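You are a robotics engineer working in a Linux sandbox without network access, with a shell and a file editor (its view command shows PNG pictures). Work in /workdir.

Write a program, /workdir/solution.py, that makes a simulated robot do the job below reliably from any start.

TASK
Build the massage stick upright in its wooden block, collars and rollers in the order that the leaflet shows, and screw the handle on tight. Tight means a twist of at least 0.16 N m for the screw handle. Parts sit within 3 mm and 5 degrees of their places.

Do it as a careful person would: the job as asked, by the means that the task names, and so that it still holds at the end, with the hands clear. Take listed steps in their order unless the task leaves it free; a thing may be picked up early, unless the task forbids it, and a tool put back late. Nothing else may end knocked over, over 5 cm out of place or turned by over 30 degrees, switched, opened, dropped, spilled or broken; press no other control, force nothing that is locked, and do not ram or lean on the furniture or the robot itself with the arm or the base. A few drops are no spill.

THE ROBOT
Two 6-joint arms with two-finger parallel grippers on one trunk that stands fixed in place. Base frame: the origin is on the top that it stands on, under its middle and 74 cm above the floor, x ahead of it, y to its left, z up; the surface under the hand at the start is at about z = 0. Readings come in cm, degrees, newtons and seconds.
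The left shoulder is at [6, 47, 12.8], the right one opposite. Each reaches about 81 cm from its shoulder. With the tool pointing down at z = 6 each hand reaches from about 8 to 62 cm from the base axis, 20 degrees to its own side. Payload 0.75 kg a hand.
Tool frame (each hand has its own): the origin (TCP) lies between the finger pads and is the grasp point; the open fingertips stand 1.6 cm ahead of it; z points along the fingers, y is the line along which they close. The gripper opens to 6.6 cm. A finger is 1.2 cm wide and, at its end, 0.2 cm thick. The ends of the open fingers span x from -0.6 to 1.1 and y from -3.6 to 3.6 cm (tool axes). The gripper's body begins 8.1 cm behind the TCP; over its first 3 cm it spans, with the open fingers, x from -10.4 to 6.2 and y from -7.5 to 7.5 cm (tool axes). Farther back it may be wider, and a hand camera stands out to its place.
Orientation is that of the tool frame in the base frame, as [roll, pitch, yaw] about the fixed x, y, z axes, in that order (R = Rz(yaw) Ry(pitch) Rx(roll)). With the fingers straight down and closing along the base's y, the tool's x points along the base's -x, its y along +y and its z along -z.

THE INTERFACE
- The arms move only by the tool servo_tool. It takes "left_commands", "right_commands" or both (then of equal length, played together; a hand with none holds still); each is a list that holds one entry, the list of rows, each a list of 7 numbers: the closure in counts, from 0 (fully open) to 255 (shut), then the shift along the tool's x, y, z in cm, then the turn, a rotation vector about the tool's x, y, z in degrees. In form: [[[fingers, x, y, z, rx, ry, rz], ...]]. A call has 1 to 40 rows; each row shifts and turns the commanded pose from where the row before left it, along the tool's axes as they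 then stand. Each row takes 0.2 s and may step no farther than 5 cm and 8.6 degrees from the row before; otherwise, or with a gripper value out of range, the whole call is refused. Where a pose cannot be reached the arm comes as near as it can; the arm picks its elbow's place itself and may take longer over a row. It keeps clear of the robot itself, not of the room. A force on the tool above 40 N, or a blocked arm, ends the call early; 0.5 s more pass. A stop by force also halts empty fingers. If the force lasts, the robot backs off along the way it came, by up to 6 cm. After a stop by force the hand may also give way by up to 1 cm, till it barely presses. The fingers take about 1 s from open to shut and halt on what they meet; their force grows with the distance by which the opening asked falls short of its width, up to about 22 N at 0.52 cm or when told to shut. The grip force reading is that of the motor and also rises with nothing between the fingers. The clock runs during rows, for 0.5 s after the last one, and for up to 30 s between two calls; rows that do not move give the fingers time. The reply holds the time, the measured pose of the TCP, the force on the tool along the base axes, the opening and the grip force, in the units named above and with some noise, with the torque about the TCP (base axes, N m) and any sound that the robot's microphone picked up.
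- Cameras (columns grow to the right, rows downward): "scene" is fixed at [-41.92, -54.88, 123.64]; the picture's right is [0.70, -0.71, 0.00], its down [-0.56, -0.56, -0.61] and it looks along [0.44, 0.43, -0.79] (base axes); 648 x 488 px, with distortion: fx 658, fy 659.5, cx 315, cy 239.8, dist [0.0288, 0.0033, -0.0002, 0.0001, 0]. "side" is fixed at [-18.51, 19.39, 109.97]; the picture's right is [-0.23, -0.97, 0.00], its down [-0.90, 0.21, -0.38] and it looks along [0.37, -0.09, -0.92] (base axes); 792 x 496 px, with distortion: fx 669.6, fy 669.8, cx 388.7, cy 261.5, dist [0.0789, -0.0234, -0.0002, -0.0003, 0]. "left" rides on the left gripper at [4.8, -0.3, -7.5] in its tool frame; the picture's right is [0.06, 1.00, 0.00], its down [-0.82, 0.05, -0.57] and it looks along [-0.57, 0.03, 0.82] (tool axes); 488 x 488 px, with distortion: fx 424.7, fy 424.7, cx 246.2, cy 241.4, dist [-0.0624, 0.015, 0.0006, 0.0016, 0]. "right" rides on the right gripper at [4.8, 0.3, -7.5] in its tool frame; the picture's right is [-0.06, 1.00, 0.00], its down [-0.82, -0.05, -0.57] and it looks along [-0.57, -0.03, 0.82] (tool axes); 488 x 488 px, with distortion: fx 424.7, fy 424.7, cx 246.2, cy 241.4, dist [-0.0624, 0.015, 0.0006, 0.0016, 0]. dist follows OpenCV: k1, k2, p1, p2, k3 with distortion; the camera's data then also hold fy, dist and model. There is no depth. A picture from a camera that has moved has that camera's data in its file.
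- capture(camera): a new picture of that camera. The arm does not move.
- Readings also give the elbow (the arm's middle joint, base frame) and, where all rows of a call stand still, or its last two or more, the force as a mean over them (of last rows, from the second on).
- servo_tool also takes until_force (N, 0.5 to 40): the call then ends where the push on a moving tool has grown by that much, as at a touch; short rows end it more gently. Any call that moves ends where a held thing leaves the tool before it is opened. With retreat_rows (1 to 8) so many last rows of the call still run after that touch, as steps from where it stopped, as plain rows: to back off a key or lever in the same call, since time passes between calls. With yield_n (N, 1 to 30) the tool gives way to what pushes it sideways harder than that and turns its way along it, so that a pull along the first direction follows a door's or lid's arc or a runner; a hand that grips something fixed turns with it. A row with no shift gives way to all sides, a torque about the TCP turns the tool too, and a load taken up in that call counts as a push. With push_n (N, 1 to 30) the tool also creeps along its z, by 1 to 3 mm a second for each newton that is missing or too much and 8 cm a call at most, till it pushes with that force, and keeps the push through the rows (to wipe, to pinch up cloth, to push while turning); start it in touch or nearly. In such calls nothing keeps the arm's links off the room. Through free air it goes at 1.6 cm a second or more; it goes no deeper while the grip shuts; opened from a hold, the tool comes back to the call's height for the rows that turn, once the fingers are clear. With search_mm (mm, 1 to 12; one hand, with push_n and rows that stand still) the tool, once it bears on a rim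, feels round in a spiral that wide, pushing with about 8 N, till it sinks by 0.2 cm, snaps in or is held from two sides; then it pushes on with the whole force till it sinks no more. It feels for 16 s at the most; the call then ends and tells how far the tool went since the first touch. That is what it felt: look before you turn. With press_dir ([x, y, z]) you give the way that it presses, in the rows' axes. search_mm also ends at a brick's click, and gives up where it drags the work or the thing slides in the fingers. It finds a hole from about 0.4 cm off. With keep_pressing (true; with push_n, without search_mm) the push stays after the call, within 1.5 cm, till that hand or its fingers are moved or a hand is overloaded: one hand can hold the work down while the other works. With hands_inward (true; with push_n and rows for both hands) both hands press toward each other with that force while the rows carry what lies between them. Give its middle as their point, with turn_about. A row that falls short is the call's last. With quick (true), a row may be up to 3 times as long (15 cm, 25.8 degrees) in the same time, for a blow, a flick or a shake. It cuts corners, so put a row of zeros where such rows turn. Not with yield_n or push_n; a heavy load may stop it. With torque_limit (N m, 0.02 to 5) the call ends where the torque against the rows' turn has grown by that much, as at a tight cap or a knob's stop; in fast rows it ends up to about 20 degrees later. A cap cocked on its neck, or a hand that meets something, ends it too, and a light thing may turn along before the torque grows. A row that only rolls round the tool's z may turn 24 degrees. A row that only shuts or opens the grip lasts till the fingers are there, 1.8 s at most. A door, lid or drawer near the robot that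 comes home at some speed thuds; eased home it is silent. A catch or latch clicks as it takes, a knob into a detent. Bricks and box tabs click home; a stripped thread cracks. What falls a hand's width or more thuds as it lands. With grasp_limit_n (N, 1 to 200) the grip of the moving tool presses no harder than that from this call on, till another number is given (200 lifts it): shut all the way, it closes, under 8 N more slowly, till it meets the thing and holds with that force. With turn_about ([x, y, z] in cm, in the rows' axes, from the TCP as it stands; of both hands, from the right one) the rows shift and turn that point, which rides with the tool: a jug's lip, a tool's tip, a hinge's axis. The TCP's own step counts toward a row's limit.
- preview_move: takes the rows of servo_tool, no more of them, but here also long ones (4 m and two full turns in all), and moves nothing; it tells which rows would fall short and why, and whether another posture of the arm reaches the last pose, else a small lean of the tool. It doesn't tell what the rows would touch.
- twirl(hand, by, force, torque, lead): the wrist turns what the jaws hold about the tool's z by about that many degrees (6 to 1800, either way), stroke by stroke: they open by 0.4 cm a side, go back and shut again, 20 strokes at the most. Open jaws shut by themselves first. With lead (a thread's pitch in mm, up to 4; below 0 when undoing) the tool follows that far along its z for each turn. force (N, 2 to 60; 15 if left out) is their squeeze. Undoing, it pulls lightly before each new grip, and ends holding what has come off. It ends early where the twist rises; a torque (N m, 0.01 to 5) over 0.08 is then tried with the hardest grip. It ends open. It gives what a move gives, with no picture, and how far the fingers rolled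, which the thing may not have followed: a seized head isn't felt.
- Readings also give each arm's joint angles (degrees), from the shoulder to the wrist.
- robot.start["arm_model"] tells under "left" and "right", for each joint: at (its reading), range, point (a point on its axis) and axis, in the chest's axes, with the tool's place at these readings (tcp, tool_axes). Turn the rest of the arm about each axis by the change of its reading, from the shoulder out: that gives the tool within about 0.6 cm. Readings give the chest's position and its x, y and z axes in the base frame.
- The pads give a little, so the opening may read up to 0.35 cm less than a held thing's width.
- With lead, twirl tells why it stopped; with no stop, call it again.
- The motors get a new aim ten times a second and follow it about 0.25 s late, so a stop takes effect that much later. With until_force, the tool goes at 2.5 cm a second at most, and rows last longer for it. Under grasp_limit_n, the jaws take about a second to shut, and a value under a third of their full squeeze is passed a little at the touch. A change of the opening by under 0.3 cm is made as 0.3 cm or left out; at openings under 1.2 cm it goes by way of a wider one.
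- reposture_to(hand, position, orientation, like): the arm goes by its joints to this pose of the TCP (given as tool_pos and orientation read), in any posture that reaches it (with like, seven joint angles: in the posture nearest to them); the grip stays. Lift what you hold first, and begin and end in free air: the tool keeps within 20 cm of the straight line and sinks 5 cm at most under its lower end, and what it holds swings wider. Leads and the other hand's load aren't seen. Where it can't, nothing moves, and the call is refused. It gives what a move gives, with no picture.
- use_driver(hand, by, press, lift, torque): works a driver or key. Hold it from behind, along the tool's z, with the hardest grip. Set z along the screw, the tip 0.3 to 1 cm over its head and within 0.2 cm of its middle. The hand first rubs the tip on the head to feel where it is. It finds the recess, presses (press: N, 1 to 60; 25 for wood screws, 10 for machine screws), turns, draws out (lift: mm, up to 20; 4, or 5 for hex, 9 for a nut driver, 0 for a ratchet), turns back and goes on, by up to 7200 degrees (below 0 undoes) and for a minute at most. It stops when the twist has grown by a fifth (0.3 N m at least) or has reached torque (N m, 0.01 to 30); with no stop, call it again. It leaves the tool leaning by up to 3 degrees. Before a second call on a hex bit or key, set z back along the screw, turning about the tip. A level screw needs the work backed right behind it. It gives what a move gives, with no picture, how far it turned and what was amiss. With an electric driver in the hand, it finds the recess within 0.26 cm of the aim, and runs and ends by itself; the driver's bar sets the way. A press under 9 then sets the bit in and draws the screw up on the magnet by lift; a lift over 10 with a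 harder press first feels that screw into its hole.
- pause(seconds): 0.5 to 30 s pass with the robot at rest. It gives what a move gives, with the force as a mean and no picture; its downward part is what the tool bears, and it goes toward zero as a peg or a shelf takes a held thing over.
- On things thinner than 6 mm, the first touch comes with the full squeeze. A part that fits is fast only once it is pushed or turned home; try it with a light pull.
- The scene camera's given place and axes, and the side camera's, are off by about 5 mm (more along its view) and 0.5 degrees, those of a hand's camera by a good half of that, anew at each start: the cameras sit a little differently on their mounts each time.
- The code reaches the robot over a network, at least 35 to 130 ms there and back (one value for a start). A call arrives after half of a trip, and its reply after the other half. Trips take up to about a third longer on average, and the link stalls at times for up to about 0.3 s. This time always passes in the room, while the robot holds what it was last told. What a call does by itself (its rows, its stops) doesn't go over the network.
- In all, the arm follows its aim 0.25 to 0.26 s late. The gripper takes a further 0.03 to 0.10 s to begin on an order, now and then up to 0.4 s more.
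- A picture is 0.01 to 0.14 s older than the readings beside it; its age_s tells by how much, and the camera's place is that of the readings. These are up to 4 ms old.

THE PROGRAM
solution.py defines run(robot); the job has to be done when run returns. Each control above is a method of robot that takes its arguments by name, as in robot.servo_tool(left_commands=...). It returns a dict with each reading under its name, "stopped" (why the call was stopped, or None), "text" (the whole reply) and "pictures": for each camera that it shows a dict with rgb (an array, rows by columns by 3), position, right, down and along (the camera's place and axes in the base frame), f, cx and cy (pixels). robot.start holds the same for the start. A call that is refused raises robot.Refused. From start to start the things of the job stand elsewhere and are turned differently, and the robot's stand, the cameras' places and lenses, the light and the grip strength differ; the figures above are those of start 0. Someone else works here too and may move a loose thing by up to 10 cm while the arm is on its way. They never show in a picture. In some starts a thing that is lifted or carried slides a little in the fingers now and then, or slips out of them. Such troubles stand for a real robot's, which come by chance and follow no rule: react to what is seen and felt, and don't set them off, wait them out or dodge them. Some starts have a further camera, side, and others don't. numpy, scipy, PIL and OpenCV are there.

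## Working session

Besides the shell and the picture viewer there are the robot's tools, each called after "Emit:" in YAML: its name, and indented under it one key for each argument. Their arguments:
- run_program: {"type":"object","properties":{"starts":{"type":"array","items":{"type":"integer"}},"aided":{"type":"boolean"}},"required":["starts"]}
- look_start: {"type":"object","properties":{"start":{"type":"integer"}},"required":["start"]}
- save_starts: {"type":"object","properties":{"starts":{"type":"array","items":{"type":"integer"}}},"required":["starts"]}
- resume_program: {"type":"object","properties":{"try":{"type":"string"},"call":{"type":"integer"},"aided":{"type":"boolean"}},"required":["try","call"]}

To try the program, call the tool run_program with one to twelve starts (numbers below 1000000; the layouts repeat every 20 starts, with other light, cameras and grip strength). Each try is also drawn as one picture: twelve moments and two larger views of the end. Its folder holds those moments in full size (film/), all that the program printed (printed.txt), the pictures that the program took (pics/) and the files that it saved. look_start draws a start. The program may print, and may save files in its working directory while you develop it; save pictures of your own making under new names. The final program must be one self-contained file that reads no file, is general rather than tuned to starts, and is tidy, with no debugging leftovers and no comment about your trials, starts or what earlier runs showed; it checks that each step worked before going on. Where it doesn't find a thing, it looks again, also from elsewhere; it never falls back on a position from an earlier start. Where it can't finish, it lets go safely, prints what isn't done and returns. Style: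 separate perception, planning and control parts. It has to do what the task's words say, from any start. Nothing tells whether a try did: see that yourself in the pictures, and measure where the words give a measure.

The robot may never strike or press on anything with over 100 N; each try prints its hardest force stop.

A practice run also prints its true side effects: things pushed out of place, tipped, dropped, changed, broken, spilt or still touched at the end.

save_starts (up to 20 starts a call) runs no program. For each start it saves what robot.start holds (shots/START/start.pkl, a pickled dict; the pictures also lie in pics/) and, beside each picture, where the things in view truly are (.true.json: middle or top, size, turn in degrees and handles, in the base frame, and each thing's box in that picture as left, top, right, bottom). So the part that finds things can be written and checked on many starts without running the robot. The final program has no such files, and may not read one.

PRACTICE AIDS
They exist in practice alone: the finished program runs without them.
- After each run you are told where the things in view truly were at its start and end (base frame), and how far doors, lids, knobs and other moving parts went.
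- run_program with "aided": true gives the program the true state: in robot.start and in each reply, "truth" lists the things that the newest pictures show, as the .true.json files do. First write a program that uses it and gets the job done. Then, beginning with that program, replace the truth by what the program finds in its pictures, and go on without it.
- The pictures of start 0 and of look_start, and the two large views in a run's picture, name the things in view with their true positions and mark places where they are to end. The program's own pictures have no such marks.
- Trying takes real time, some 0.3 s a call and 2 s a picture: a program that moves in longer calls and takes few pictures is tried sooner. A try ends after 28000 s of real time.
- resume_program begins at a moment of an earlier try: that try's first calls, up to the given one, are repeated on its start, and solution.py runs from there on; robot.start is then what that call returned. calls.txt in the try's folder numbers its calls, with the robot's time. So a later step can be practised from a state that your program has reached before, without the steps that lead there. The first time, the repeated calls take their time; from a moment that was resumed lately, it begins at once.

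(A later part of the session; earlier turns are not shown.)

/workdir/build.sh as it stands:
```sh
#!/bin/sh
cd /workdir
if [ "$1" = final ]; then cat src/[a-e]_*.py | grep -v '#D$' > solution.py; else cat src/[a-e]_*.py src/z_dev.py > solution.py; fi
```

```bash
cd /workdir && sed -n 270,520p src/e_task.py; cat src/z_dev.py
```

```text
        log('    load', fit.moved(np.linalg.inv(view.tool)), 'was', arm.load.centre, truth_error(fit))  #D
        if fit.quality < 0.45 or not arm.grips(load.kind):
            raise Setback(f"the {load.kind} does not sit well in the fingers")
        arm.load = as_load(fit, view.tool)
        if norm(np.cross(fit.axis, load.axis)) > 0.22:
            raise Setback(f"the {load.kind} has swung in the fingers")

    def sight_stud(self):
        """Looks straight down the rod and notes where its tip is."""
        arm, scene = self.arm, self.scene
        self.travel(arm, self.planner.above_stud(arm, self.azimuth))
        for _ in range(3):
            arm.settle(self.planner.above_stud(arm, self.azimuth), 0.6)
            picture = arm.picture()
            self.check_load(picture)
            view = arm.view(picture)
            stud = find_stud(view, scene.stud)
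            if stud is None:
                break
            lean = (stud - scene.foot.centre) * FLAT
            shift = unit(lean) * max(norm(lean) - 0.7, 0)
            scene.stud, scene.foot, scene.plate = stud, scene.foot.moved(pose(shift)), shifted(scene.plate, shift)
            if norm((stud - view.position) * FLAT) < 0.7:
                return
        self.step = self.resurvey
        raise Setback("the rod's tip is not in sight")

    def line_up(self):
        """Brings the load just over the rod's tip, from above, so that the joints lag as they will lower down."""
        arm, planner = self.arm, self.planner
        self.line_ups += 1
        self.check_load(arm.picture())
        mountings = planner.mountings(arm, arm.load)
        if not mountings:
            raise Setback("the rod is out of reach")
        self.azimuth = mountings[3 * (self.line_ups - 1) % len(mountings)][1]
        self.sight_stud()
        arm.settle(planner.over_rod(arm.load, self.azimuth, STUD_TOP + 3.0), 0.6)
        arm.creep(planner.over_rod(arm.load, self.azimuth, STUD_TOP + 1.4), -UP, 0.5, 2.0)
        self.check_load(arm.picture())
        arm.creep(planner.over_rod(arm.load, self.azimuth, STUD_TOP + 0.6), -UP, 0.3)
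        goal = planner.over_rod(arm.load, self.azimuth, max(arm.load.moved(arm.tool).mouth[2], STUD_TOP + 0.4))
        arm.settle(goal, 0.1 if arm.load.kind == "handle" else 0.18, 8)

    def thread(self):
        """Lowers the next ring over the rod's tip and lets it slide down."""
        self.take_next()
        arm, scene, kind = self.arm, self.scene, self.missing[0]
        self.threaded = False
        try:
            self.line_up()
            height = max(scene.stack_top + 0.5, STUD_TOP - 4)
            height += arm.creep(self.planner.over_rod(arm.load, self.azimuth, height), -scene.rod_axis, 0.5)
            if height > STUD_TOP - 1.5:
                raise Setback(f"the {kind} did not go onto the rod")
            self.threaded = arm.grips(kind)
        finally:
            if self.threaded or not arm.grips(kind):
                self.step = self.confirm
        self.release(arm)

    def confirm(self):
        """Checks that the ring that left the hand lies on the stack, or at least went down the rod and nowhere else."""
        scene, kind = self.scene, self.missing[0]
        calibrate([arm.calibration for arm in self.arms], (1.0,))
        place = Part(kind, scene.on_rod(scene.stack_top + HALF[kind]), scene.rod_axis)
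        if not any(lies_on_stack(view, place) for view in self.watch(self.arm, place.centre, 28, (40,))):
            self.search()
            if not self.threaded or len(scene.loose(kind)) >= self.missing.count(kind):
                self.step = self.thread
                raise Setback(f"the {kind} is not on the rod")
        scene.stack.append(kind)
        log('ON', kind)  #D
        self.step = self.mount

    # ---------------------------------------------------------------- the handle

    def measure_gap(self):
        """The gap under the handle as the helping hand sees it, or None if there is no handle on the rod."""
        top = self.scene.on_rod(STACK_FOOT + sum(2 * HALF[kind] for kind in self.order[:-1]))
        gaps = (handle_gap(view, top) for view in self.watch(self.helper, top + UP, 20, (29,)))
        return next((gap for gap in gaps if gap is not None), None)

    def hold_rod(self):
        helper = self.helper
        for before, at in self.planner.holds(helper)[:1]:
            self.travel(helper, before)
            helper.settle(before, 0.5)
            view = helper.view(helper.picture())  #D
            log('    foot', fit_part(view, self.scene.foot), self.scene.foot)  #D
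            helper.creep(at, at[:3, 2], 1.2, 2.0)
            helper.grip(SHUT)
        if not helper.grips("foot"):
            raise Setback("the rod could not be held")

    def seat_handle(self):
        """Sets the handle on the stud and starts its thread."""
        self.take_next()
        arm, scene, planner = self.arm, self.scene, self.planner
        try:
            self.line_up()
            log('   over', truth_of('screw handle'), truth_of('rod'))  #D
            arm.creep(planner.over_rod(arm.load, self.azimuth, STUD_TOP - 1.5), -scene.rod_axis, 0.25, 0.7)
            gap = self.measure_gap()
            log('   GAP', gap, arm.load.moved(arm.tool).mouth, truth_of('screw handle'))  #D
            if gap is None or gap > GAP_SEATED + 0.3 or not arm.grips("handle"):
                raise Setback("the handle did not go onto the stud")
        except Setback:
            if self.at_stud(arm) and not arm.grips("handle"):
                scene.stack.append("handle")
                arm.load, self.step = None, self.inspect
            raise
        handle = arm.load.moved(arm.tool)
        scene.stack.append("handle")
        load, arm.load, self.step = arm.load, None, self.screw
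        last = planner.stroke(arm, load, self.azimuth)[1]
        arm.arc(planner.over_rod(load, last, handle.mouth[2]), handle.mouth, 4.0)
        self.hold_rod()
        self.idle_torques.append(self.torques())
        self.swing_back(load, handle.mouth, self.azimuth)
        self.release(arm)

    def swing_back(self, load, mouth, azimuth):
        """Opens the fingers and takes them round the handle."""
        self.arm.grip(closure_for(opening("handle")))
        self.arm.expect_free(self.arm.arc(self.planner.over_rod(load, azimuth, mouth[2]), mouth, 8.0))

    def torques(self):
        """What each of the two wrists feels against the screwing."""
        return np.array([self.arm.reading("wrist_torque")[2], -self.helper.reading("wrist_torque")[2]])

    def twist(self):
        """The twist between the hands, beyond what their wrists feel while the handle runs freely."""
        torques = self.torques()
        twist = np.min(torques - np.median(self.idle_torques or [torques], 0))
        if twist < BEARING:
            self.idle_torques.append(torques)
        log('      twist', torques, twist, self.arm.reading('force'), self.arm.reading('grip_width'), self.helper.reading('grip_width'))  #D
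        return twist

    def regrip(self, tool):
        """Takes the handle on the rod, near that pose. Gives the handle as it was seen."""
        arm = self.arm
        arm.settle(tool, 0.6)
        view, expected = arm.view(arm.picture()), TURNING_GRIP.moved(tool)
        handle = fit_part(view, expected, basis(UP).T[:2])
        log('    regrip', handle, handle.centre - expected.centre, truth_of('screw handle'), truth_of('rod'), truth_of('block'))  #D
        if handle.quality < 0.6 or norm(handle.centre - expected.centre) > 1.5:
            handle = expected
        arm.settle(shifted(tool, handle.centre - expected.centre), 0.25, 2)
        arm.grip(SHUT)
        if not (arm.grips("handle") and self.helper.grips("foot")):
            raise Setback("a hand has lost the stick")
        return handle

    def turn(self, mouth, azimuth, last):
        """One stroke, in small steps once the handle bears."""
        arm = self.arm
        while azimuth > last + 4 and self.turning:
            aim, guard = (azimuth - 3, {}) if self.small_steps else (last, {"torque_limit": LASTING})
            pace = 7.0 if self.turned < 0.8 * THREAD else 3.5
            bears = arm.arc(self.planner.over_rod(TURNING_GRIP, aim, mouth[2]), mouth, pace, **guard)
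            self.twists.append(self.twist())
            self.tight = not bears and (self.twists[-1] > TIGHT or min(self.twists[-7:]) > LASTING)
            self.small_steps = 8 if bears or self.twists[-1] > BEARING else max(self.small_steps - 1, 0)
            reached = aim + (heading(arm.tool[:3, 2]) - aim + 180) % 360 - 180
            self.turned, azimuth = self.turned + max(azimuth - reached, 10), reached

    @property
    def turning(self):
        return not self.tight and self.turned < 1.6 * THREAD

    def screw(self):
        """Turns the handle stroke by stroke against the helping hand."""
        arm, planner, load, azimuth = self.arm, self.planner, TURNING_GRIP, self.azimuth
        self.step, self.tight, self.twists, self.turned = self.inspect, False, [0.0], 0.0
        if not self.helper.grips("foot"):
            self.hold_rod()
        first, last = planner.stroke(arm, load, azimuth)
        log('STROKE', first, last)  #D
        mouth = self.scene.on_rod(STUD_TOP - 0.6)
        self.travel(arm, backed(planner.over_rod(load, azimuth, mouth[2]), RETREAT))
        while self.turning:
            mouth = self.regrip(planner.over_rod(load, azimuth, mouth[2])).mouth
            self.turn(mouth, azimuth, last)
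            azimuth = first if self.turning else self.azimuth
            self.swing_back(load, mouth, azimuth)
        log('TURNED', self.turned, self.tight)  #D
        self.release(arm)
        self.release(self.helper)

    def inspect(self):
        """Checks that the handle is tight and all the way down."""
        gap = self.measure_gap()
        log('GAP', gap, truth_of('screw handle'), truth_of('rod'))  #D
        if gap is None:
            self.scene.stack.pop()
            self.step = self.seat_handle
            raise Setback("the handle has come off")
        if not self.tight or gap > GAP_HOME + 0.35:
            self.step = self.screw
            raise Setback("the handle is not screwed home")
        self.step = None

    # ---------------------------------------------------------------- the whole

    def free_hands(self):
        """Opens a hand that has lost its load, and takes the hands off the stick."""
        for arm in (self.arm, self.helper):
            if arm.load and not arm.grips(arm.load.kind):
                arm.load = None
                arm.grip(0)
            elif arm.closure and not arm.load:
                self.release(arm)
            self.lift_off(arm)

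    def build(self):
        setbacks = {}
        while self.step:
            try:
                self.step()
            except Setback as setback:
                log('SETBACK', setback)  #D
                stage = len(self.missing)
                setbacks[stage] = setbacks.get(stage, 0) + 1
                if setbacks[stage] > (15 if self.order else 3):
                    raise
                with suppress(Setback):
                    self.free_hands()

    def withdraw(self):
        """Lays down what the hands still hold and takes them clear."""
        with suppress(Setback):
            self.free_hands()
        for _ in range(3):
            with suppress(Setback):
                if self.arm.load:
                    self.put_down(self.arm)
        for arm in self.arms:
            with suppress(Setback):
                self.park(arm)


def run(robot):
    job = Job(robot)
    try:
        job.build()
        print("The stick is built and its handle is tight.")
    except Setback as setback:
        print(f"Not done: {setback}. On the rod: {', '.join(job.scene.stack) or 'nothing'}. The handle is not tight.")
    job.withdraw()


import pickle as _pickle, time as _time, os as _os
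np.set_printoptions(suppress=True, linewidth=200, precision=2, legacy='1.25')
_S = {'n': 0, 'truth': {}, 'views': [], 'robot': None, 'out': '.'}
def log(*a):
    s = ' '.join([f"[{_S['n']}]"] + [f"{x.kind}{x.centre}{x.axis}q{x.quality:.2f}" if isinstance(x, Part) else f'{x:.2f}' if isinstance(x, (float, np.floating)) else str(x) for x in a])
    if _S.get('file'): _S['file'].write(s + '\n'); _S['file'].flush()
    if not _S.get('file') or (str(a[0]).strip()[:3].isupper() and a[0] != 'ON' and 'thud' not in s): print(s[:200], flush=True)
def truth_of(name):
    return [(t.get('centre'), t.get('yaw'), t.get('tilt')) for t in _S['truth'] if name in t['name']]
def truth_error(part):
    ts = truth_of(part.kind)
    if not ts: return ''
    t = min(ts, key=lambda t: norm(part.centre - t[0])); return f"err{part.centre - t[0]} tilt {t[2]}"
def check_scene(scene):
    for p in scene.parts: log('  part', p)
    log('  foot', scene.foot, heading(scene.plate[:3, 0]))
def _flush():
    for n, v in _S['views']:
        im = v.rgb[:, :, ::-1].copy(); im[v.clear == 0] //= 2; im[v.clear == 0, 0] += 30
        for e, m in v.dbg:
            for pts, c in ((m, (0, 255, 0)), (e, (0, 0, 255))):
                for p in np.round(pts).astype(int):
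                    if 0 <= p[0] < im.shape[1] and 0 <= p[1] < im.shape[0]: im[p[1], p[0]] = c
        if v.dbg or not _os.path.exists(f"{_S['out']}/v{n}.png"): cv2.imwrite(f"{_S['out']}/v{n}.png", im)
    _S['views'] = []
def seen_view(v):
    if len(_S['views']) > 20: _flush()
    n = _S['ids'].get(id(v.rgb), 0); _S['views'].append((n, v)); j = _S.get('job')
    if _S.get('vf') and j and hasattr(j, 'scene'):
        a = min(j.arms, key=lambda a: norm(a.tool[:3, 3] - v.tool[:3, 3])); L = a.load; sc = j.scene
        _pickle.dump((n, v.frame, v.wood, np.packbits(v.clear), v.tool, dict(stud=sc.stud, foot=sc.foot and sc.foot.centre, stack=list(sc.stack), leaflet=sc.leaflet, plate=sc.plate,
            parts=[(p.kind, p.centre, p.axis, p.quality) for p in sc.parts], errors=[b.calibration.errors for b in j.arms],
            load=L and (L.kind, L.centre, L.axis), width=float(a.reading('grip_width')), closure=a.closure, truth=_S['truth'])), _S['vf']); _S['vf'].flush()
class _Rec:
    def __init__(s, robot):
        s.r = robot; s.start = robot.start; s.Refused = robot.Refused; s.f = open('rec.pkl', 'wb') if _S['out'] == '.' else None; _S['ids'] = {}
        if s.f: _pickle.dump(s.start, s.f); _S['file'] = open('log.txt', 'w'); _S['vf'] = open('views.pkl', 'wb')
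    def __getattr__(s, name):
        def call(**kw):
            o = getattr(s.r, name)(**kw); _S['n'] += 1
            if s.f: _pickle.dump((name, kw, o), s.f); s.f.flush()
            if o.get('truth'): _S['truth'] = o['truth']
            for p in (o.get('pictures') or {}).values(): _S['ids'][id(p['rgb'])] = _S['n']
            t = o.get('text', '')
            if o.get('stopped'): log('STOPPED', o['stopped'])
            for line in t.split('\n'):
                if 'heard' in line or 'short by' in line or 'as near as' in line: log('TEXT', line[:230])
            return o
        return call
_init = Job.__init__
def _init2(s, r): _S['job'] = s; _init(s, r)
Job.__init__ = _init2
def _scenario(name):
    rnd = np.random.default_rng(_START)
    def attempt(j, f, n=8):
        for _ in range(n):
            try: return f()
            except Setback as e:
                log('SETBACK', e)
                with suppress(Setback): j.free_hands()
        raise Setback('dev: gave up')
    def drop(j):
        a = j.arm; az = j.planner.mountings(a, a.load)[0][1]; c = j.planner.path(a, a.chain.solve(j.planner.above_stud(a, az)))
        P = [q for x, y in zip(c, c[1:]) for q in a.rows(lambda t: x + t * (y - x), 3.0, 7.5)]; P += P[-1:] * 2
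        lo = next(i for i, q in enumerate(P) if a.chain.tool(q)[2, 3] > 12); k = int(rnd.uniform(lo - 2, len(P) - 3))
        rows = a.commands(P[:k + 3])
        for r in rows[k:]: r[0] = 0
        if len(rows) > 40: a.link.move(**{a.side + '_commands': [rows[:-40]]})
        a.link.move(**{a.side + '_commands': [rows[-40:]]}); kind = a.load.kind; a.load = None; a.grip(0)
        j.arms[0].link.robot.pause(seconds=6); a.picture(); T = truth_of(kind if kind != 'handle' else 'screw'); log('DROPPED', kind, a.tool[:3, 3], T)
        if sum(t[0][2] > -5 for t in T) < j.order.count(kind): del j.order[len(j.scene.stack)]; log('LOST', kind); return True
    def mess(j):
        j.survey()
        while j.missing:
            k = len(j.scene.stack); attempt(j, j.take_next)
            if drop(j): continue
            try:
                if j.missing == ['handle']: attempt(j, lambda: (j.take_next(), j.line_up())); log('HANDLE lined up'); break
                j.step = j.thread
                while len(j.scene.stack) == k: attempt(j, lambda: j.step())
            except Setback:
                log('GAVE UP', j.order[k]); del j.order[k]; j.withdraw()
    def lay(j):
        a = j.arm; t = next(j.planner.set_downs(a, a.load)); p = t[:3, 3] * FLAT + 3.6 * UP
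        t = j.planner.ranked(a, [[pose(p + 5 * UP, hand_axes(z, -46)), pose(p, hand_axes(z, -46))] for z in range(0, 360, 20)], a.load)[0][1]
        j.travel(a, t[0]); a.settle(t[1], .4); kind = a.load.kind; j.release(a); a.picture(); log('LAID', kind, truth_of(kind))
    def rings(j):
        j.survey(); j.order = ['knobbly', 'smooth', 'ribbed', 'collar', 'smooth', 'knobbly', 'ribbed', 'collar', 'handle']
        for k in range(4):
            for how in name:
                attempt(j, j.take_next); (drop if how == 'd' else lay)(j)
            j.step = j.thread
            while len(j.scene.stack) == k: attempt(j, lambda: j.step())
    def handle(j):
        j.survey(); j.order = ['handle'] + j.order[:-1]
        for tilt in (10, -15, -43):
            attempt(j, j.take_next); attempt(j, j.line_up); j.free_hands(); j.put_down(j.arm)
            p = j.scene.loose('handle')[0]; ax = hand_axes(heading(p.axis), tilt); g = pose(p.centre - p.axis - ax @ PAD, ax)
            for a in [a for a in j.arms if j.planner.ranked(a, [[backed(g, 9), g]], without=p)][:1]:
                j.pick(a, p, g); log('SWUNG', a.load); a.load = TURNING_GRIP.moved(np.eye(4))
                attempt(j, lambda: (j.take_next(), j.line_up())); j.free_hands(); j.put_down(j.arm)
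            attempt(j, j.take_next); drop(j)
        attempt(j, j.take_next)
    Job.build = {'h': handle, 'm': mess}.get(name, rings)
try: _START = int(_os.getcwd().split('start')[-1])
except ValueError: _START = int(_os.environ.get('START', -1))
if _START >= 1000: _scenario({1: 'h', 2: 'm', 3: 'l'}[_START // 1000])
_run = run
def run(robot):
    t = _time.time(); c = _time.process_time()
    try: _run(_Rec(robot))
    finally: _flush(); log('END real', _time.time() - t, 'cpu', _time.process_time() - c)
```

```bash
cd /workdir && ./build.sh && cat tmp/t6.py | head -50 && timeout 550 python tmp/t6.py 2>&1 | tail -40
```

```text
import sys,time; sys.path.insert(0,'.')
from lib import load as ld
exec(open('solution.py').read())
class FR:
    def __init__(s,st): s.start=st
    def capture(s,camera): return s.start
def put(arm,q):
    t=arm.chain.tool(q); arm.link.reply=dict(arm.link.reply); arm.link.reply[arm.side+'_tool_pos']=t[:3,3]; arm.link.reply[arm.side+'_orientation']=Rotation.from_matrix(t[:3,:3]).as_euler('xyz',True)
Arm.play=lambda s,p,**k: put(s,p[-1])
def setup(s):
    st,T=ld(s); j=Job(FR(st)); sc=j.scene
    y=[2.5,5,5,0,7.5,10,10,10,10,10,0,10,0,10,0,0,10,5,10,7.5][s]
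    sc.foot=Part('foot',np.array([13.5,y,7.4]),UP); sc.plate=pose([13.5,y,0]); sc.stud=np.array([13.5,y,28.])
    for t in T:
        if t['name']=='leaflet': c=np.array(t['centre'])+9.65*towards(t['yaw']-90); sc.leaflet=np.array([c[0],c[1],t['yaw']+270])
        for k in RINGS+('handle',):
            if k in t['name'] and 'rod' not in t['name']: sc.parts.append(Part(k,np.array(t['centre']),towards(t['yaw']) if k=='handle' else UP))
    return j
if __name__=='__main__':
  j=setup(0); a=j.arms[1]
  for x,y,az,ti in SURVEY:
    q=a.chain.solve(pose([x,y,36.],hand_axes(az,ti))); print(q.round(),j.planner.clearance(a,q[None],floor=28))
  log=lambda *a:None
  for s in range(20):
    j=setup(s); t0=time.time(); out=[]
    for a in j.arms: a.rise(36)
    for a in j.arms: j.park(a)
    for k in RINGS+('handle',):
        j.scene.mapped=True; F=j.planner.fetchings(j.scene.loose(k))
        for p in j.scene.parts:
            if p.kind==k:
                f=[f for f in F if f[2] is p]
                out.append(f"{k[0]}{f[0][1].side[0]}{f[0][0]:.1f}" if f else f"{k[0]} NONE {p.centre} {[[round(m,1) for m,g in j.planner.grasps(a,p,False)[:1]] for a in j.arms]}")
    if F:
        _,a,p,g=F[0]; l=as_load(p,g); az=j.planner.mountings(a,l)[0][1]; j.scene.parts=[]; h=j.planner.holds(j.planner.other(a))
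        out.append(f"az {az:.0f} {np.round(j.planner.stroke(a,l,az))} hold {len(h)} {j.planner.other(a).chain.solve(h[0][1]).round() if h else ''}")
    print(s,' '.join(out),round(time.time()-t0,1))
[  58.  -22.   90.  -27.   89. -132.] [7.]
[102. -10.  94. -60. 112. -84.] [3.09]
[101.  -5.  93. -64.  82. -96.] [1.84]
[  83.    4.   65.   -9.   88. -159.] [6.85]
[ 58.  11.  67.  35.  65. 134.] [5.64]
[ 51.  26.  35.  23. 117. 101.] [6.29]
[ 74.   7.  65.  24.  83. 137.] [7.]
[ 54. -15.  84.  32. 112.  96.] [6.92]
[ 73.   8.  57.   9. 121.  57.] [6.65]
0 cr7.0 cl7.0 sr7.0 sr6.1 rl7.1 rr7.1 kl7.2 kr7.1 hr4.4 az 146 [162.  90.] hold 22 [-59.  49.  74. -55.  91. 128.] 3.0
1 cl6.9 cl7.2 sr6.6 sl7.1 rl6.9 rl6.9 kl7.1 kr6.9 hr6.1 az 142 [158.  90.] hold 28 [-57.  46.  80. -55.  90. 132.] 2.9
2 cr6.9 cl6.4 sr6.1 sl7.1 rl6.9 rr7.0 kl7.1 kr6.9 hr6.8 az 142 [158.  90.] hold 24 [-57.  46.  80. -55.  90. 132.] 2.8
3 cr7.1 cl7.1 sr6.5 sl6.4 rl7.0 rl6.5 kl6.7 kr7.1 hr5.5 az 146 [174.  90.] hold 20 [-60.  53.  66. -56.  92. 125.] 2.8
4 cr6.5 cl7.1 sr4.9 sl7.1 rl6.8 rl6.8 kl6.8 kr6.3 hr6.8 az 132 [152.  92.] hold 24 [-53.  35. 101. -65.  75. 134.] 2.5
5 cl6.3 cl7.2 sr6.3 sl6.5 rl7.1 rr6.1 kl7.0 kr6.3 hr4.5 az 128 [144.  92.] hold 32 [-54.  40.  91. -52.  89. 138.] 2.7
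6 cr5.6 cl6.0 sl6.2 sl7.1 rl6.6 rr6.4 kl6.4 kr6.3 hr5.1 az 128 [144.  92.] hold 25 [-109.   38.  108.   74.   83. -146.] 2.4
7 cr6.2 cl6.5 sr6.3 sl7.0 rl6.2 rr6.3 kl6.5 kr6.3 hr6.4 az 128 [144.  92.] hold 32 [-54.  40.  91. -52.  89. 138.] 2.5
8 cl6.8 cl6.7 sl7.0 sl6.3 rl6.7 rr6.2 kl6.4 kr6.2 hr6.1 az 128 [144.  92.] hold 29 [-54.  40.  91. -52.  89. 138.] 2.8
9 cl6.6 cl6.4 sr6.3 sl6.8 rl7.2 rl6.3 kl6.5 kr6.2 hr5.6 az 127 [143.  91.] hold 32 [-54.  40.  91. -52.  89. 138.] 2.7
10 cr7.0 cl7.0 sl6.5 sl7.2 rl6.9 rl7.0 kl7.0 kr7.0 hr6.8 az 146 [174.  90.] hold 18 [-59.  43.  85. -67.  74. 125.] 2.8
11 cr6.3 cl7.2 sr6.3 sl7.0 rl7.1 rr6.2 kl7.1 kr6.3 hr5.1 az 127 [143.  91.] hold 32 [-52.  36.  99. -58.  82. 137.] 2.6
12 cr7.1 cl6.9 sr7.2 sl6.9 rl7.1 rr7.0 kl7.1 kr7.1 hr6.8 az 146 [174.  90.] hold 21 [-60.  53.  66. -56.  92. 125.] 3.0
13 cr6.3 cl7.0 sr6.4 sl7.1 rl7.1 rl6.8 kl6.9 kr6.2 hr5.4 az 127 [143.  91.] hold 36 [-50.  43.  98. -65.  91. 143.] 3.0
14 cr7.1 cl7.1 sr6.5 sl6.9 rl7.1 rr7.0 kl6.9 kr6.5 hr6.5 az 146 [174.  90.] hold 23 [-57.  53.  75. -70.  90. 131.] 3.0
15 cl7.1 cr6.1 sr7.1 sl6.9 rl6.0 rr6.3 kl7.1 kr7.1 hr6.0 az 146 [170.  90.] hold 19 [-60.  53.  67. -56.  92. 125.] 3.0
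16 cl6.3 cl7.2 sr6.4 sl7.0 rl6.0 rl7.0 kl6.9 kr6.3 hl6.6 az -14 [  6. -70.] hold 18 [  65.   52.   68.   71.   64. -112.] 2.7
17 cl6.7 cl6.9 sr6.9 sl6.6 rl5.9 rr6.6 kl6.6 kr6.7 hr3.6 az 142 [158.  90.] hold 26 [-57.  46.  80. -55.  90. 132.] 2.9
18 cr6.3 cl6.3 sl6.3 sl6.7 rl7.1 rr6.2 kl7.1 kl6.1 hr6.4 az 128 [144.  92.] hold 25 [-109.   38.  108.   74.   83. -146.] 2.7
19 cr6.5 cl6.8 sr6.4 sl7.0 rl7.0 rr5.7 kl7.2 kr6.5 hr5.9 az 132 [152.  92.] hold 31 [-52.  45.  93. -67.  91. 140.] 2.8
```

Emit:
run_program:
  starts: [40,45,57,49,43]
  aided: true

```text
start 40: the program ran to its end; ended at 950 s after 698 calls; force stops 0; side effects: none; picture: runs/022_start40/film.png
truly, at the start (base frame, cm): end collar middle [38.4, -13.8, 0.5], turned 105.0 degrees; knobbly roller middle [15.4, 31.5, 1.2], turned 176.0 degrees; smooth roller middle [28.8, -5.5, 1.2], turned 106.0 degrees; ribbed roller middle [0.8, 28.0, 1.2], turned 111.0 degrees; ribbed roller middle [17.0, -14.5, 1.2], turned 128.0 degrees; smooth roller middle [24.4, 5.5, 1.2], turned 12.0 degrees; knobbly roller middle [12.1, -24.2, 1.2], turned 117.0 degrees; end collar middle [-4.4, 20.4, 0.5], turned -7.0 degrees; screw handle middle [13.9, -35.9, 1.7], turned 169.0 degrees; leaflet middle [45.6, 22.0, 13.3], turned -98.0 degrees
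truly, at the end (base frame, cm): end collar middle [13.5, 5.0, 10.7], turned 16.0 degrees; knobbly roller middle [13.5, 5.0, 24.4], turned -103.0 degrees; smooth roller middle [13.6, 5.0, 14.8], turned 139.0 degrees; ribbed roller middle [13.5, 5.0, 19.6], turned -121.0 degrees; ribbed roller middle [13.5, 5.0, 17.2], turned -90.0 degrees; smooth roller middle [13.5, 5.0, 22.0], turned -1.0 degrees; knobbly roller middle [13.6, 5.0, 12.4], turned -117.0 degrees; end collar middle [13.5, 5.0, 26.1], turned -101.0 degrees; screw handle middle [13.5, 5.0, 31.5], turned -104.0 degrees; leaflet middle [45.6, 22.0, 13.3], turned -98.0 degrees; handled rod middle [13.5, 5.0, 14.6], turned -113.0 degrees
t the robot's body; short by 5.4 cm and 0.0 degrees; no clear posture reaches the last pose from here)
[365] TEXT right hand would fall short: row 4 (row 4: the arm would meet the robot's body; short by 5.1 cm and 0.0 degrees; no clear posture reaches the last pose from here)
[366] TEXT right hand would fall short: row 4 (row 4: the arm would meet the robot's body; short by 3.1 cm and 0.0 degrees; no clear posture reaches the last pose from here; it does with the tool turn
[367] TEXT right hand would fall short: row 4 (row 4: the arm would meet the robot's body; short by 7.5 cm and 0.0 degrees; no clear posture reaches the last pose from here)
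[368] TEXT right hand would fall short: row 4 (row 4: the arm would meet the robot's body; short by 3.6 cm and 0.0 degrees; no clear posture reaches the last pose from here)
[369] TEXT right hand would fall short: row 4 (row 4: the arm would meet the robot's body; short by 5.1 cm and 0.0 degrees; no clear posture reaches the last pose from here)
[370] TEXT right hand would fall short: row 4 (row 4: the arm would meet the robot's body; short by 1.5 cm and 0.0 degrees; no clear posture reaches the last pose from here; it does with the tool turn
[371] TEXT right hand would fall short: row 4 (row 4: the arm would meet the robot's body; short by 8.1 cm and 0.0 degrees; no clear posture reaches the last pose from here)
[372] TEXT right hand would fall short: row 4 (row 4: the arm would meet the robot's body; short by 0.5 cm and 0.0 degrees; no clear posture reaches the last pose from here; it does with the tool turn
[373] TEXT right hand would fall short: row 4 (row 4: the arm would meet the robot's body; short by 8.4 cm and 0.0 degrees; no clear posture reaches the last pose from here)
[374] TEXT right hand would fall short: row 4 (row 4: the arm would meet the robot's body; short by 7.1 cm and 0.0 degrees; no clear posture reaches the last pose from here)
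[400] SETBACK the handle had to be laid elsewhere
[434]    GAP 1.78 [13.35  4.6  28.12] [([13.7, 4.8, 32.9], -69.0, 1)]
[434] SETBACK the handle did not go onto the stud
[455]    GAP 0.95 [13.31  4.65 27.66] [([13.6, 4.9, 32.2], -81.0, 1)]
[470] STROKE 159.87 91.87
[667] STOPPED stopped in row 13 (right hand): the torque grew by the amount asked; the commanded pose is now the measured one
[690] TURNED 2230.01 True
[696] GAP 0.13 [([13.5, 5.0, 31.5], -104.0, 0)] [([13.5, 5.0, 14.6], -113.0, 0)]
The stick is built and its handle is tight.
[698] END real 2493.81 cpu 88.30

start 45: the program ran to its end; ended at 977 s after 662 calls; force stops 0; side effects: none; picture: runs/022_start45/film.png
truly, at the start (base frame, cm): end collar middle [20.2, -13.0, 0.5], turned -9.0 degrees; knobbly roller middle [22.7, 21.2, 1.2], turned -91.0 degrees; smooth roller middle [9.9, -12.3, 1.2], turned 179.0 degrees; ribbed roller middle [1.0, 24.2, 1.2], turned -125.0 degrees; ribbed roller middle [18.1, -1.8, 1.2], turned 77.0 degrees; smooth roller middle [26.1, 8.0, 1.2], turned -19.0 degrees; knobbly roller middle [10.3, -25.9, 1.2], turned 109.0 degrees; end collar middle [23.7, 39.9, 0.5], turned -117.0 degrees; screw handle middle [11.2, -33.3, 1.7], turned 2.0 degrees; leaflet middle [46.7, 25.0, 13.3], turned -97.0 degrees
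truly, at the end (base frame, cm): end collar middle [13.4, 9.9, 26.1], turned -120.0 degrees; knobbly roller middle [13.4, 9.9, 12.4], turned -100.0 degrees; smooth roller middle [13.4, 9.9, 14.8], turned 67.0 degrees; ribbed roller middle [13.4, 9.9, 17.2], turned -81.0 degrees; ribbed roller middle [13.4, 9.9, 19.6], turned 32.0 degrees; smooth roller middle [13.4, 9.9, 22.0], turned 45.0 degrees; knobbly roller middle [13.4, 9.9, 24.4], turned -62.0 degrees; end collar middle [13.4, 10.0, 10.7], turned 91.0 degrees; screw handle middle [13.4, 9.9, 31.5], turned -37.0 degrees; leaflet middle [46.7, 25.0, 13.3], turned -97.0 degrees; handled rod middle [13.4, 9.9, 14.6], turned -100.0 degrees; wooden block middle [13.5, 10.0, 2.3], turned -90.0 degrees
[48] ORDER cksrrskch
[128] SETBACK the smooth is no longer where it was
[350] TEXT right hand would fall short: row 4 (row 4: the arm would meet the robot's body; short by 5.3 cm and 0.0 degrees; no clear posture reaches the last pose from here; it does with the tool turn
[351] TEXT right hand would fall short: row 4 (row 4: the arm would meet the robot's body; short by 2.0 cm and 0.0 degrees; no clear posture reaches the last pose from here; it does with the tool turn
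[388]    GAP 0.93 [13.79  9.95 27.36] [([13.6, 9.9, 32.2], -28.0, 1)]
[403] STROKE 143.21 91.21
[654] TURNED 2151.09 True
[660] GAP 0.18 [([13.4, 9.9, 31.5], -37.0, 0)] [([13.4, 9.9, 14.6], -100.0, 0)]
The stick is built and its handle is tight.
[662] END real 3084.33 cpu 88.58

start 57: the program ran to its end; ended at 1140 s after 765 calls; force stops 0; side effects: none; picture: runs/022_start57/film.png
truly, at the start (base frame, cm): end collar middle [22.7, 17.3, 0.5], turned 23.0 degrees; knobbly roller middle [13.7, 27.2, 1.2], turned 93.0 degrees; smooth roller middle [2.5, -31.1, 1.2], turned -24.0 degrees; ribbed roller middle [1.1, 8.8, 1.2], turned 139.0 degrees; ribbed roller middle [11.6, -8.2, 1.2], turned -165.0 degrees; smooth roller middle [14.8, 20.2, 1.2], turned -148.0 degrees; knobbly roller middle [22.2, -5.2, 1.2], turned -160.0 degrees; end collar middle [3.9, 18.9, 0.5], turned -152.0 degrees; screw handle middle [29.2, -21.0, 1.7], turned 38.0 degrees; leaflet middle [43.2, 26.1, 13.3], turned -76.0 degrees
truly, at the end (base frame, cm): end collar middle [13.5, 5.2, 26.1], turned -1.0 degrees; knobbly roller middle [13.5, 5.2, 12.4], turned -48.0 degrees; smooth roller middle [13.5, 5.1, 22.0], turned -172.0 degrees; ribbed roller middle [13.5, 5.2, 19.6], turned 109.0 degrees; ribbed roller middle [13.5, 5.2, 17.2], turned 120.0 degrees; smooth roller middle [13.5, 5.1, 14.8], turned -117.0 degrees; knobbly roller middle [13.5, 5.2, 24.4], turned 138.0 degrees; end collar middle [13.5, 5.2, 10.7], turned -110.0 degrees; screw handle middle [13.5, 5.2, 31.5], turned -43.0 degrees; leaflet middle [43.2, 26.1, 13.3], turned -76.0 degrees; handled rod middle [13.5, 5.2, 14.6], turned -113.0 degrees
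[50] ORDER cksrrskch
[314] SETBACK the ribbed is no longer where it was
[465] TEXT right hand would fall short: row 4 (row 4: the arm would meet the robot's body; short by 3.6 cm and 0.0 degrees; no clear posture reaches the last pose from here; it does with the tool turn
[466] TEXT right hand would fall short: row 4 (row 4: the arm would meet the robot's body; short by 4.7 cm and 0.0 degrees; no clear posture reaches the last pose from here; it does with the tool turn
[467] TEXT right hand would fall short: row 4 (row 4: the arm would meet the robot's body; short by 6.6 cm and 0.0 degrees; no clear posture reaches the last pose from here; it does with the tool turn
[468] TEXT right hand would fall short: row 4 (row 4: the arm would meet the robot's body; short by 3.1 cm and 0.0 degrees; no clear posture reaches the last pose from here; it does with the tool turn
[503]    GAP 1.35 [13.81  4.91 27.81] [([13.5, 4.9, 32.7], -24.0, 1)]
[503] SETBACK the handle did not go onto the stud
[534]    GAP 0.88 [13.69  4.88 27.34] [([13.4, 4.9, 32.2], -20.0, 0)]
[548] STROKE 158.41 90.41
[747] STOPPED stopped in row 6 (right hand): the torque grew by the amount asked; the commanded pose is now the measured one
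[757] TURNED 2168.21 True
[763] GAP 0.13 [([13.5, 5.2, 31.5], -43.0, 0)] [([13.5, 5.2, 14.6], -113.0, 0)]
The stick is built and its handle is tight.
[765] END real 2966.37 cpu 144.65

start 49: the program ran to its end; ended at 1090 s after 756 calls; force stops 0; side effects: none; picture: runs/022_start49/film.png
truly, at the start (base frame, cm): end collar middle [7.2, 28.8, 0.5], turned 150.0 degrees; knobbly roller middle [-1.2, 30.5, 1.2], turned 170.0 degrees; smooth roller middle [22.9, -17.3, 1.2], turned 119.0 degrees; ribbed roller middle [18.9, 27.1, 1.2], turned 3.0 degrees; ribbed roller middle [25.4, 8.3, 1.2], turned -136.0 degrees; smooth roller middle [0.1, 23.5, 1.2], turned 141.0 degrees; knobbly roller middle [12.7, -8.1, 1.2], turned 58.0 degrees; end collar middle [9.8, 22.3, 0.5], turned -39.0 degrees; screw handle middle [24.3, -29.0, 1.7], turned 6.0 degrees; handled rod middle [13.5, 10.0, 14.6], turned -90.0 degrees; wooden block middle [13.5, 10.0, 2.3], turned -90.0 degrees; leaflet middle [47.1, 27.4, 13.3], turned -98.0 degrees
truly, at the end (base frame, cm): end collar middle [13.4, 9.6, 10.7], turned -138.0 degrees; knobbly roller middle [13.5, 9.6, 12.4], turned -84.0 degrees; smooth roller middle [13.5, 9.7, 22.0], turned 24.0 degrees; ribbed roller middle [13.4, 9.7, 17.2], turned 49.0 degrees; ribbed roller middle [13.5, 9.6, 19.6], turned -71.0 degrees; smooth roller middle [13.5, 9.7, 14.8], turned -19.0 degrees; knobbly roller middle [13.5, 9.7, 24.4], turned -46.0 degrees; end collar middle [13.5, 9.7, 26.1], turned 0.0 degrees; screw handle middle [13.5, 9.6, 31.5], turned -40.0 degrees; leaflet middle [47.1, 27.4, 13.3], turned -98.0 degrees; handled rod middle [13.5, 9.6, 14.6], turned -94.0 degrees; wooden block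 middle [13.5, 9.7, 2.3], turned -90.0 degrees
[50] ORDER cksrrskch
[140] SETBACK the rod's tip is not in sight
[179] SETBACK the smooth does not sit well in the fingers
[180] SETBACK the smooth does not sit well in the fingers
[458]    GAP 0.88 [12.99 10.17 27.34] [([13.5, 10.1, 32.2], -42.0, 0)]
[472] STROKE 140.16 92.16
[748] TURNED 2127.19 True
[754] GAP 0.18 [([13.5, 9.6, 31.5], -40.0, 0)] [([13.5, 9.6, 14.6], -94.0, 0)]
The stick is built and its handle is tight.
[756] END real 2955.76 cpu 106.17

start 43: the program ran to its end; ended at 1056 s after 718 calls; force stops 0; side effects: none; picture: runs/022_start43/film.png
truly, at the start (base frame, cm): end collar middle [34.3, -25.6, 0.5], turned -76.0 degrees; knobbly roller middle [27.2, 9.1, 1.2], turned -162.0 degrees; smooth roller middle [11.5, -12.4, 1.2], turned 176.0 degrees; ribbed roller middle [10.3, 32.7, 1.2], turned 167.0 degrees; ribbed roller middle [18.9, 12.5, 1.2], turned -125.0 degrees; smooth roller middle [1.7, 10.1, 1.2], turned -14.0 degrees; knobbly roller middle [9.4, -24.5, 1.2], turned -17.0 degrees; end collar middle [27.4, 32.5, 0.5], turned -109.0 degrees; screw handle middle [21.6, -9.5, 1.7], turned -151.0 degrees; leaflet middle [46.3, 14.1, 13.3], turned -101.0 degrees
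truly, at the end (base frame, cm): end collar middle [13.4, 0.0, 10.7], turned -131.0 degrees; knobbly roller middle [13.4, 0.0, 24.4], turned 165.0 degrees; smooth roller middle [13.4, 0.0, 14.8], turned -180.0 degrees; ribbed roller middle [13.4, 0.0, 17.2], turned -1.0 degrees; ribbed roller middle [13.4, 0.0, 19.6], turned -157.0 degrees; smooth roller middle [13.5, 0.0, 22.0], turned -18.0 degrees; knobbly roller middle [13.4, 0.0, 12.4], turned -122.0 degrees; end collar middle [13.4, 0.0, 26.1], turned 108.0 degrees; screw handle middle [13.4, 0.0, 31.5], turned 142.0 degrees; leaflet middle [46.3, 14.1, 13.3], turned -101.0 degrees
[48] ORDER cksrrskch
[88] SETBACK the knobbly is no longer where it was
[346] SETBACK there is no free way for the arm
[382]    GAP 1.38 [13.03  0.12 29.07] [([13.2, 0.0, 32.7], -39.0, 3)]
[382] SETBACK the handle did not go onto the stud
[404]    GAP 1.08 [13.04  0.21 29.38] [([13.1, 0.3, 32.7], -24.0, 1)]
[419] STROKE 172.48 88.48
[424] SETBACK a hand has lost the stick
[434] GAP None [([20.7, 17.4, 1.7], 152.0, 92)] [([13.5, 0.0, 14.6], -91.0, 0)]
[434] SETBACK the handle has come off
[439] SETBACK the handle is no longer where it was
[529]    GAP 0.88 [13.08 -0.   27.41] [([13.5, -0.2, 32.2], 147.0, 0)]
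[544] STROKE 171.42 87.42
[702] STOPPED stopped in row 11 (right hand): the torque grew by the amount asked; the commanded pose is now the measured one
[710] TURNED 2153.03 True
[716] GAP 0.13 [([13.4, 0.0, 31.5], 142.0, 0)] [([13.4, 0.1, 14.6], -97.0, 0)]
The stick is built and its handle is tight.
[718] END real 2552.60 cpu 106.35
```

```bash
cd /workdir && awk -F'[][]' '$2>=340 && $2<=440' runs/022_start43/log.txt | cut -c1-220
```

```text
[340]       creep [-0.    0.02 -0.  ] 0.34 lag 0.07 [-0.2 -4.9  2. ]
[341]       creep [ 0.03  0.06 -0.  ] 0.01 lag 0.12 [-0.3 -5.7  2.3]
[343] calib 93 size [1.37 0.45 1.48 0.31] xy med/90 [0.03 0.07] range% 0.59
[343]     [ 0.3   0.7   0.31  0.57  1.4   2.13  0.    0.07 -0.02  0.12  0.23 -0.    0.35  0.09 -0.3   0.03  0.   -0.08]
[343]     [ 0.28  0.68  0.03  0.51  0.65  3.14  0.    0.04  0.09  0.19  0.11  0.    0.2  -0.33 -0.26 -0.31 -0.04  0.02]
[344]     travel left [12.94 14.62 37.87] [-76.   3.  60.  -4. 103.  16.] miss [-0.07  0.46 -0.06]
[345]     on stack 0.52 [ 0.04 -0.    0.4 ] 0.89
[345] ON collar
[346]     admits [-11.72 -66.42   2.43] [-0.49 -0.21 -0.85] every row is in reach
[346]   fetch right handle[-11.95 -67.29   1.65][-0.43 -0.9  -0.  ]q0.71 5.30
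[346] SETBACK there is no free way for the arm
[347]     admits [22.13 -8.88  2.32] [-0.5   0.   -0.87] every row is in reach
[347]   fetch right handle[21.29 -9.35  1.65][-0.87 -0.48  0.  ]q1.00 5.20
[348]     travel right [ 18.19 -11.06  10.11] [ 84.  11. 110. -35.  46.  76.] miss [-0.   -0.27  0.39]
[349]     pick handle[21.23 -9.38  1.64][-0.87 -0.49  0.  ]q0.99 [-0.06 -0.03  0.  ]
[350]       settle [ 0.09 -0.17 -0.79] [-0.28  1.14 -0.05  0.32 -0.09 -0.63]
[351]       settle [-0.06 -0.04 -0.02] [ 0.1   0.08 -0.15  0.33  0.4   0.03]
[352]     pick handle[21.35 -9.33  1.62][-0.87 -0.49  0.  ]q0.95 [0.09 0.03 0.  ]
[353]       creep [0.18 0.28 0.17] 2.24 lag 0 [-1.2 -1.6  0.9]
[354]       creep [0.16 0.33 0.17] 1.52 lag 0 [-0.3 -2.6  1. ]
[355]       creep [-0.02  0.13  0.03] 0.80 lag 0 [-0.5 -2.5  1.9]
[356]       creep [0.05 0.02 0.03] 0.12 lag 0.02 [-1.  -3.2  0. ]
[357]       creep [-0.07  0.05 -0.02] -0.03 lag 0.04 [-1.  -2.1  1.1]
[358]     grip 2.86
[360]     load handle[ 2.49 -0.   -0.51][ 0.89  0.   -0.46]q0.99 was [ 1.4  -0.    0.07] err[-1.42 -0.45 -0.06] tilt 91
[361]     travel right [10.37  2.34 33.99] [ 66.  25.  55.  53.  84. 107.] miss [-0.01  0.38 -1.01]
[362]       settle [-0.12  0.04 -0.18] [ 0.13 -0.03  0.46  0.13 -0.28  0.23]
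[363]     load handle[ 2.47  0.02 -0.44][ 0.89 -0.01 -0.46]q0.91 was [ 2.49 -0.   -0.51] err[-0.51  0.26  1.13] tilt 7
[363]     stud [13.05  0.14 28.  ] [-0.07 -0.05  0.  ] 0.67
[364]       settle [-0.15 -0.61  1.06] [-0.37 -1.41  0.35  0.58  0.48 -0.23]
[365]       settle [ 0.13  0.03 -0.02] [-0.07 -0.07  0.01 -0.24 -0.26  0.13]
[366]       creep [0.11 0.04 0.  ] 1.28 lag 0.16 [2.7 4.  1.4]
[367]       creep [0.02 0.09 0.  ] 0.77 lag 0.15 [2.2 4.1 1.7]
[368]       creep [-0.09  0.07  0.  ] 0.33 lag 0.21 [3.2 4.8 1.8]
[369]       creep [-0.09  0.07  0.  ] 0.11 lag 0.35 [2.2 3.3 1.1]
[370]       creep [-0.    0.07  0.  ] -0.02 lag 0.37 [2.7 2.9 1.8]
[371]     load handle[ 2.4   0.01 -0.51][ 0.91  0.01 -0.42]q0.86 was [ 2.47  0.02 -0.44] err[-0.32  0.07  1.13] tilt 1
[372]       creep [0.24 0.03 0.  ] 0.59 lag 0.11 [1.7 2.  0.8]
[373]       creep [0.1 0.1 0. ] 0.51 lag 0.33 [1.1 1.6 0.6]
[374]       creep [0.08 0.08 0.  ] 0.48 lag 0.61 [1.2 2.  3.1]
[375]       creep [0.1  0.12 0.  ] 0.48 lag 0.91 [-0.7 -1.9  2.3]
[376]       creep [-0.01 -0.02  0.  ] 0.49 lag 1.22 [ 1.5 -0.1  6. ]
[377]       creep [0.05 0.07 0.  ] 0.47 lag 1.50 [-2.  -3.1  4.9]
[377]    over [([13.2, 0.0, 32.7], -39.0, 4)] [([13.5, 0.0, 14.6], -90.0, 0)]
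[378]       creep [0.03 0.05 0.  ] 2.57 lag 0.25 [-0.4 -0.9 10.1]
[379]       creep [0.01 0.03 0.  ] 2.57 lag 0.50 [-1.8 -2.4  9.2]
[380]       creep [0.03 0.03 0.  ] 2.57 lag 0.75 [-0.2 -2.3 11.1]
[381]     travel left [11.24  9.38 32.52] [-83.   0.  76.   1.  78.   1.] miss [-0.   -0.14  0.17]
[382]    GAP 1.38 [13.03  0.12 29.07] [([13.2, 0.0, 32.7], -39.0, 3)]
[382] SETBACK the handle did not go onto the stud
[384]     load handle[ 2.42 -0.   -0.48][ 0.91  0.01 -0.41]q0.89 was [ 2.4   0.01 -0.51] err[-0.32  0.13  1.15] tilt 2
[385]     travel right [ 9.84  1.5  33.99] [ 66.  33.  43.  56.  98. 101.] miss [ 0.16 -0.03 -0.03]
[386]     load handle[ 2.46 -0.02 -0.52][ 0.91  0.02 -0.41]q0.71 was [ 2.42 -0.   -0.48] err[-0.45  0.13  1.15] tilt 7
[386]     stud [13.1   0.16 28.  ] [0.05 0.02 0.  ] 0.68
[387]       settle [-0.21 -0.09 -0.2 ] [ 0.06 -0.18  1.09  0.59 -0.05 -0.27]
[388]       creep [-0.06 -0.02  0.  ] 1.33 lag 0.03 [1.4 0.8 1. ]
[389]       creep [-0.05 -0.04  0.  ] 0.66 lag 0 [1.3 1.4 1.5]
[390]       creep [-0.12 -0.2   0.  ] -0.23 lag 0 [2.2 2.9 1.5]
[391]     load handle[ 2.57 -0.09 -0.86][ 0.89  0.01 -0.45]q0.91 was [ 2.46 -0.02 -0.52] err[-0.04 -0.09  1.41] tilt 4
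[392]       creep [0.08 0.03 0.  ] 0.82 lag 0.33 [ 1.2 -0.7  4.8]
[393]       creep [0.05 0.05 0.  ] 0.82 lag 0.62 [-1.4  0.   7.4]
[394]       creep [0.1  0.01 0.  ] 0.82 lag 0.92 [1.5 1.  9.4]
[395]       creep [ 0.18 -0.    0.  ] 0.82 lag 1.22 [2.2 2.6 9.9]
[396]       creep [0.14 0.01 0.  ] 0.82 lag 1.52 [ 1.4  1.1 10.5]
[397]       settle [0.1 0.1 0. ] [-0.09  0.28 -0.31  0.23  0.06  0.25]
[398]       settle [-0.02  0.12  0.01] [ 0.09  0.27 -0.4   0.09  0.04 -0.03]
[399]       settle [-0.07 -0.02  0.02] [ 0.06  0.02 -0.03  0.07  0.11 -0.15]
[399]    over [([13.2, 0.3, 32.7], -24.0, 1)] [([13.5, -0.1, 14.6], -90.0, 0)]
[400]       creep [-0.07 -0.02  0.  ] 2.90 lag 0.25 [-1.7 -1.2  9.7]
[401]       creep [-0.06 -0.02  0.  ] 2.90 lag 0.50 [ 0.2  0.6 13.6]
[402]       creep [ 0.06 -0.02 -0.  ] 2.89 lag 0.74 [ 1.2  3.1 16.1]
[403]     travel left [11.29  9.41 32.52] [-83.   0.  76.   1.  78.   1.] miss [ 0.   -0.13  0.2 ]
[404]    GAP 1.08 [13.04  0.21 29.38] [([13.1, 0.3, 32.7], -24.0, 1)]
[406]     travel left [19.29  1.27 10.38] [-54.  54.  58. -54. 100. 122.] miss [-0.04  0.23 -0.6 ]
[407]       settle [ 0.02  0.06 -0.17] [-0.05 -0.16  0.25  0.56 -0.38 -0.13]
[408]     foot foot[13.41  0.36  7.52][0. 0. 1.]q0.65 foot[13.03  0.16  7.4 ][0. 0. 1.]q1.00
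[409]       creep [-0.11  0.13  0.17] 5.88 lag 0.03 [ 1.7 -2.3  0. ]
[410]       creep [-0.32 -0.09  0.63] 4.24 lag 0 [ 4.  -4.2 -1.2]
[411]       creep [-0.19 -0.04  0.37] 3.01 lag 0 [ 3.4 -4.9 -1.8]
[412]       creep [-0.08  0.01  0.14] 1.77 lag 0 [ 2.4 -5.5 -2. ]
[413]       creep [ 0.02  0.02 -0.05] 0.61 lag 0.05 [ 2.7 -4.  -2.1]
[414]       creep [-0.   -0.03  0.02] -0.01 lag 0.07 [ 2.9 -4.2 -2. ]
[416] TEXT heard: thud, thud
[419] STROKE 172.48 88.48
[420]     travel right [19.3  -2.52 34.62] [ 52.  37.  38.  63. 109.  96.] miss [-0.09 -0.    0.01]
[421]       settle [-0.11 -0.26  0.75] [-0.1  -1.06  0.28  0.2  -0.17 -0.2 ]
[422]       settle [ 0.   -0.03  0.05] [-0.08  0.01  0.05  0.28  0.09  0.19]
[423]     regrip handle[13.34 -0.18 33.09][ 0.18 -0.01  0.98]q0.37 [ 0.22 -0.34  0.99] [([20.7, 17.4, 1.7], 152.0, 92)] [([13.5, 0.1, 14.6], -91.0, 0)] [([13.5, 0.0, 2.3], -90.0, 0)]
[424] SETBACK a hand has lost the stick
[429]     travel left [17.65  8.41 32.52] [-63.  11.  64. -22.  90.  58.] miss [-0.14  0.16  0.68]
[431]     travel left [14.56  9.47 32.52] [-71.   3.  74. -13.  81.  32.] miss [ 0.06  0.03 -0.3 ]
[433]     travel left [11.29  9.41 32.52] [-83.   0.  76.   1.  78.   1.] miss [0.07 0.06 0.09]
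[434] GAP None [([20.7, 17.4, 1.7], 152.0, 92)] [([13.5, 0.0, 14.6], -91.0, 0)]
[434] SETBACK the handle has come off
[435]     admits [-11.22 -66.96   2.82] [-0.46  0.41 -0.79] every row is in reach
[435]   fetch right handle[-11.95 -67.29   1.65][-0.43 -0.9  -0.  ]q0.71 3.38
[437]     travel right [-10.3  -72.39   9.94] [-111.   27.   92.  -18.   95. -165.] miss [-0.23 -0.46  1.53]
[438]       settle [-0.04 -0.37  0.39] [ 0.13 -0.29 -0.75  0.06  0.23  0.14]
[439]     pick handle[-11.95 -67.29   1.65][-0.43 -0.9  -0.  ]q0.00 [0. 0. 0.]
[439] SETBACK the handle is no longer where it was
[440]     travel right [-13.91 -52.97  30.65] [-144.  -17.   93.  -21.  105.  -93.] miss [-0.11 -0.06  0.09]
```

```bash
cd /workdir && cat sv.py; ls runs/022_start43 | head -30; df -h . | tail -1; free -m
```

```text
import sys,glob
from lib import *
ims=[]; d=None
for k in sys.argv[2:]:
    if ':' in k: r,k=k.split(':'); d=(glob.glob(f'runs/{r}') or glob.glob(f'runs/{r}_*') or ['tmp/replay'])[0]
    im=cv2.imread(f'{d}/v{k}.png'); im=(255*(im/255.)**.8).astype(np.uint8); cv2.putText(im,k,(5,20),0,.7,(0,255,255),2); ims.append(im)
n=int(sys.argv[1]); o=tile(ims,n)
if n>3: o=cv2.resize(o,None,fx=3/n,fy=3/n,interpolation=cv2.INTER_AREA)
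cv2.imwrite('tmp/a.png',o)
calls.txt
film
film.png
log.txt
pics
printed.txt
rec.pkl
solution.py
v104.png
v107.png
v11.png
v111.png
v126.png
v129.png
v13.png
v131.png
v139.png
v142.png
v147.png
v16.png
v164.png
v167.png
v169.png
v177.png
v179.png
v18.png
v184.png
v20.png
v200.png
v203.png
/dev/vda        252G  7.2G   75G   9% /
               total        used        free      shared  buff/cache   available
Mem:            3984         330        3699          13         156        3653
Swap:              0           0           0
```

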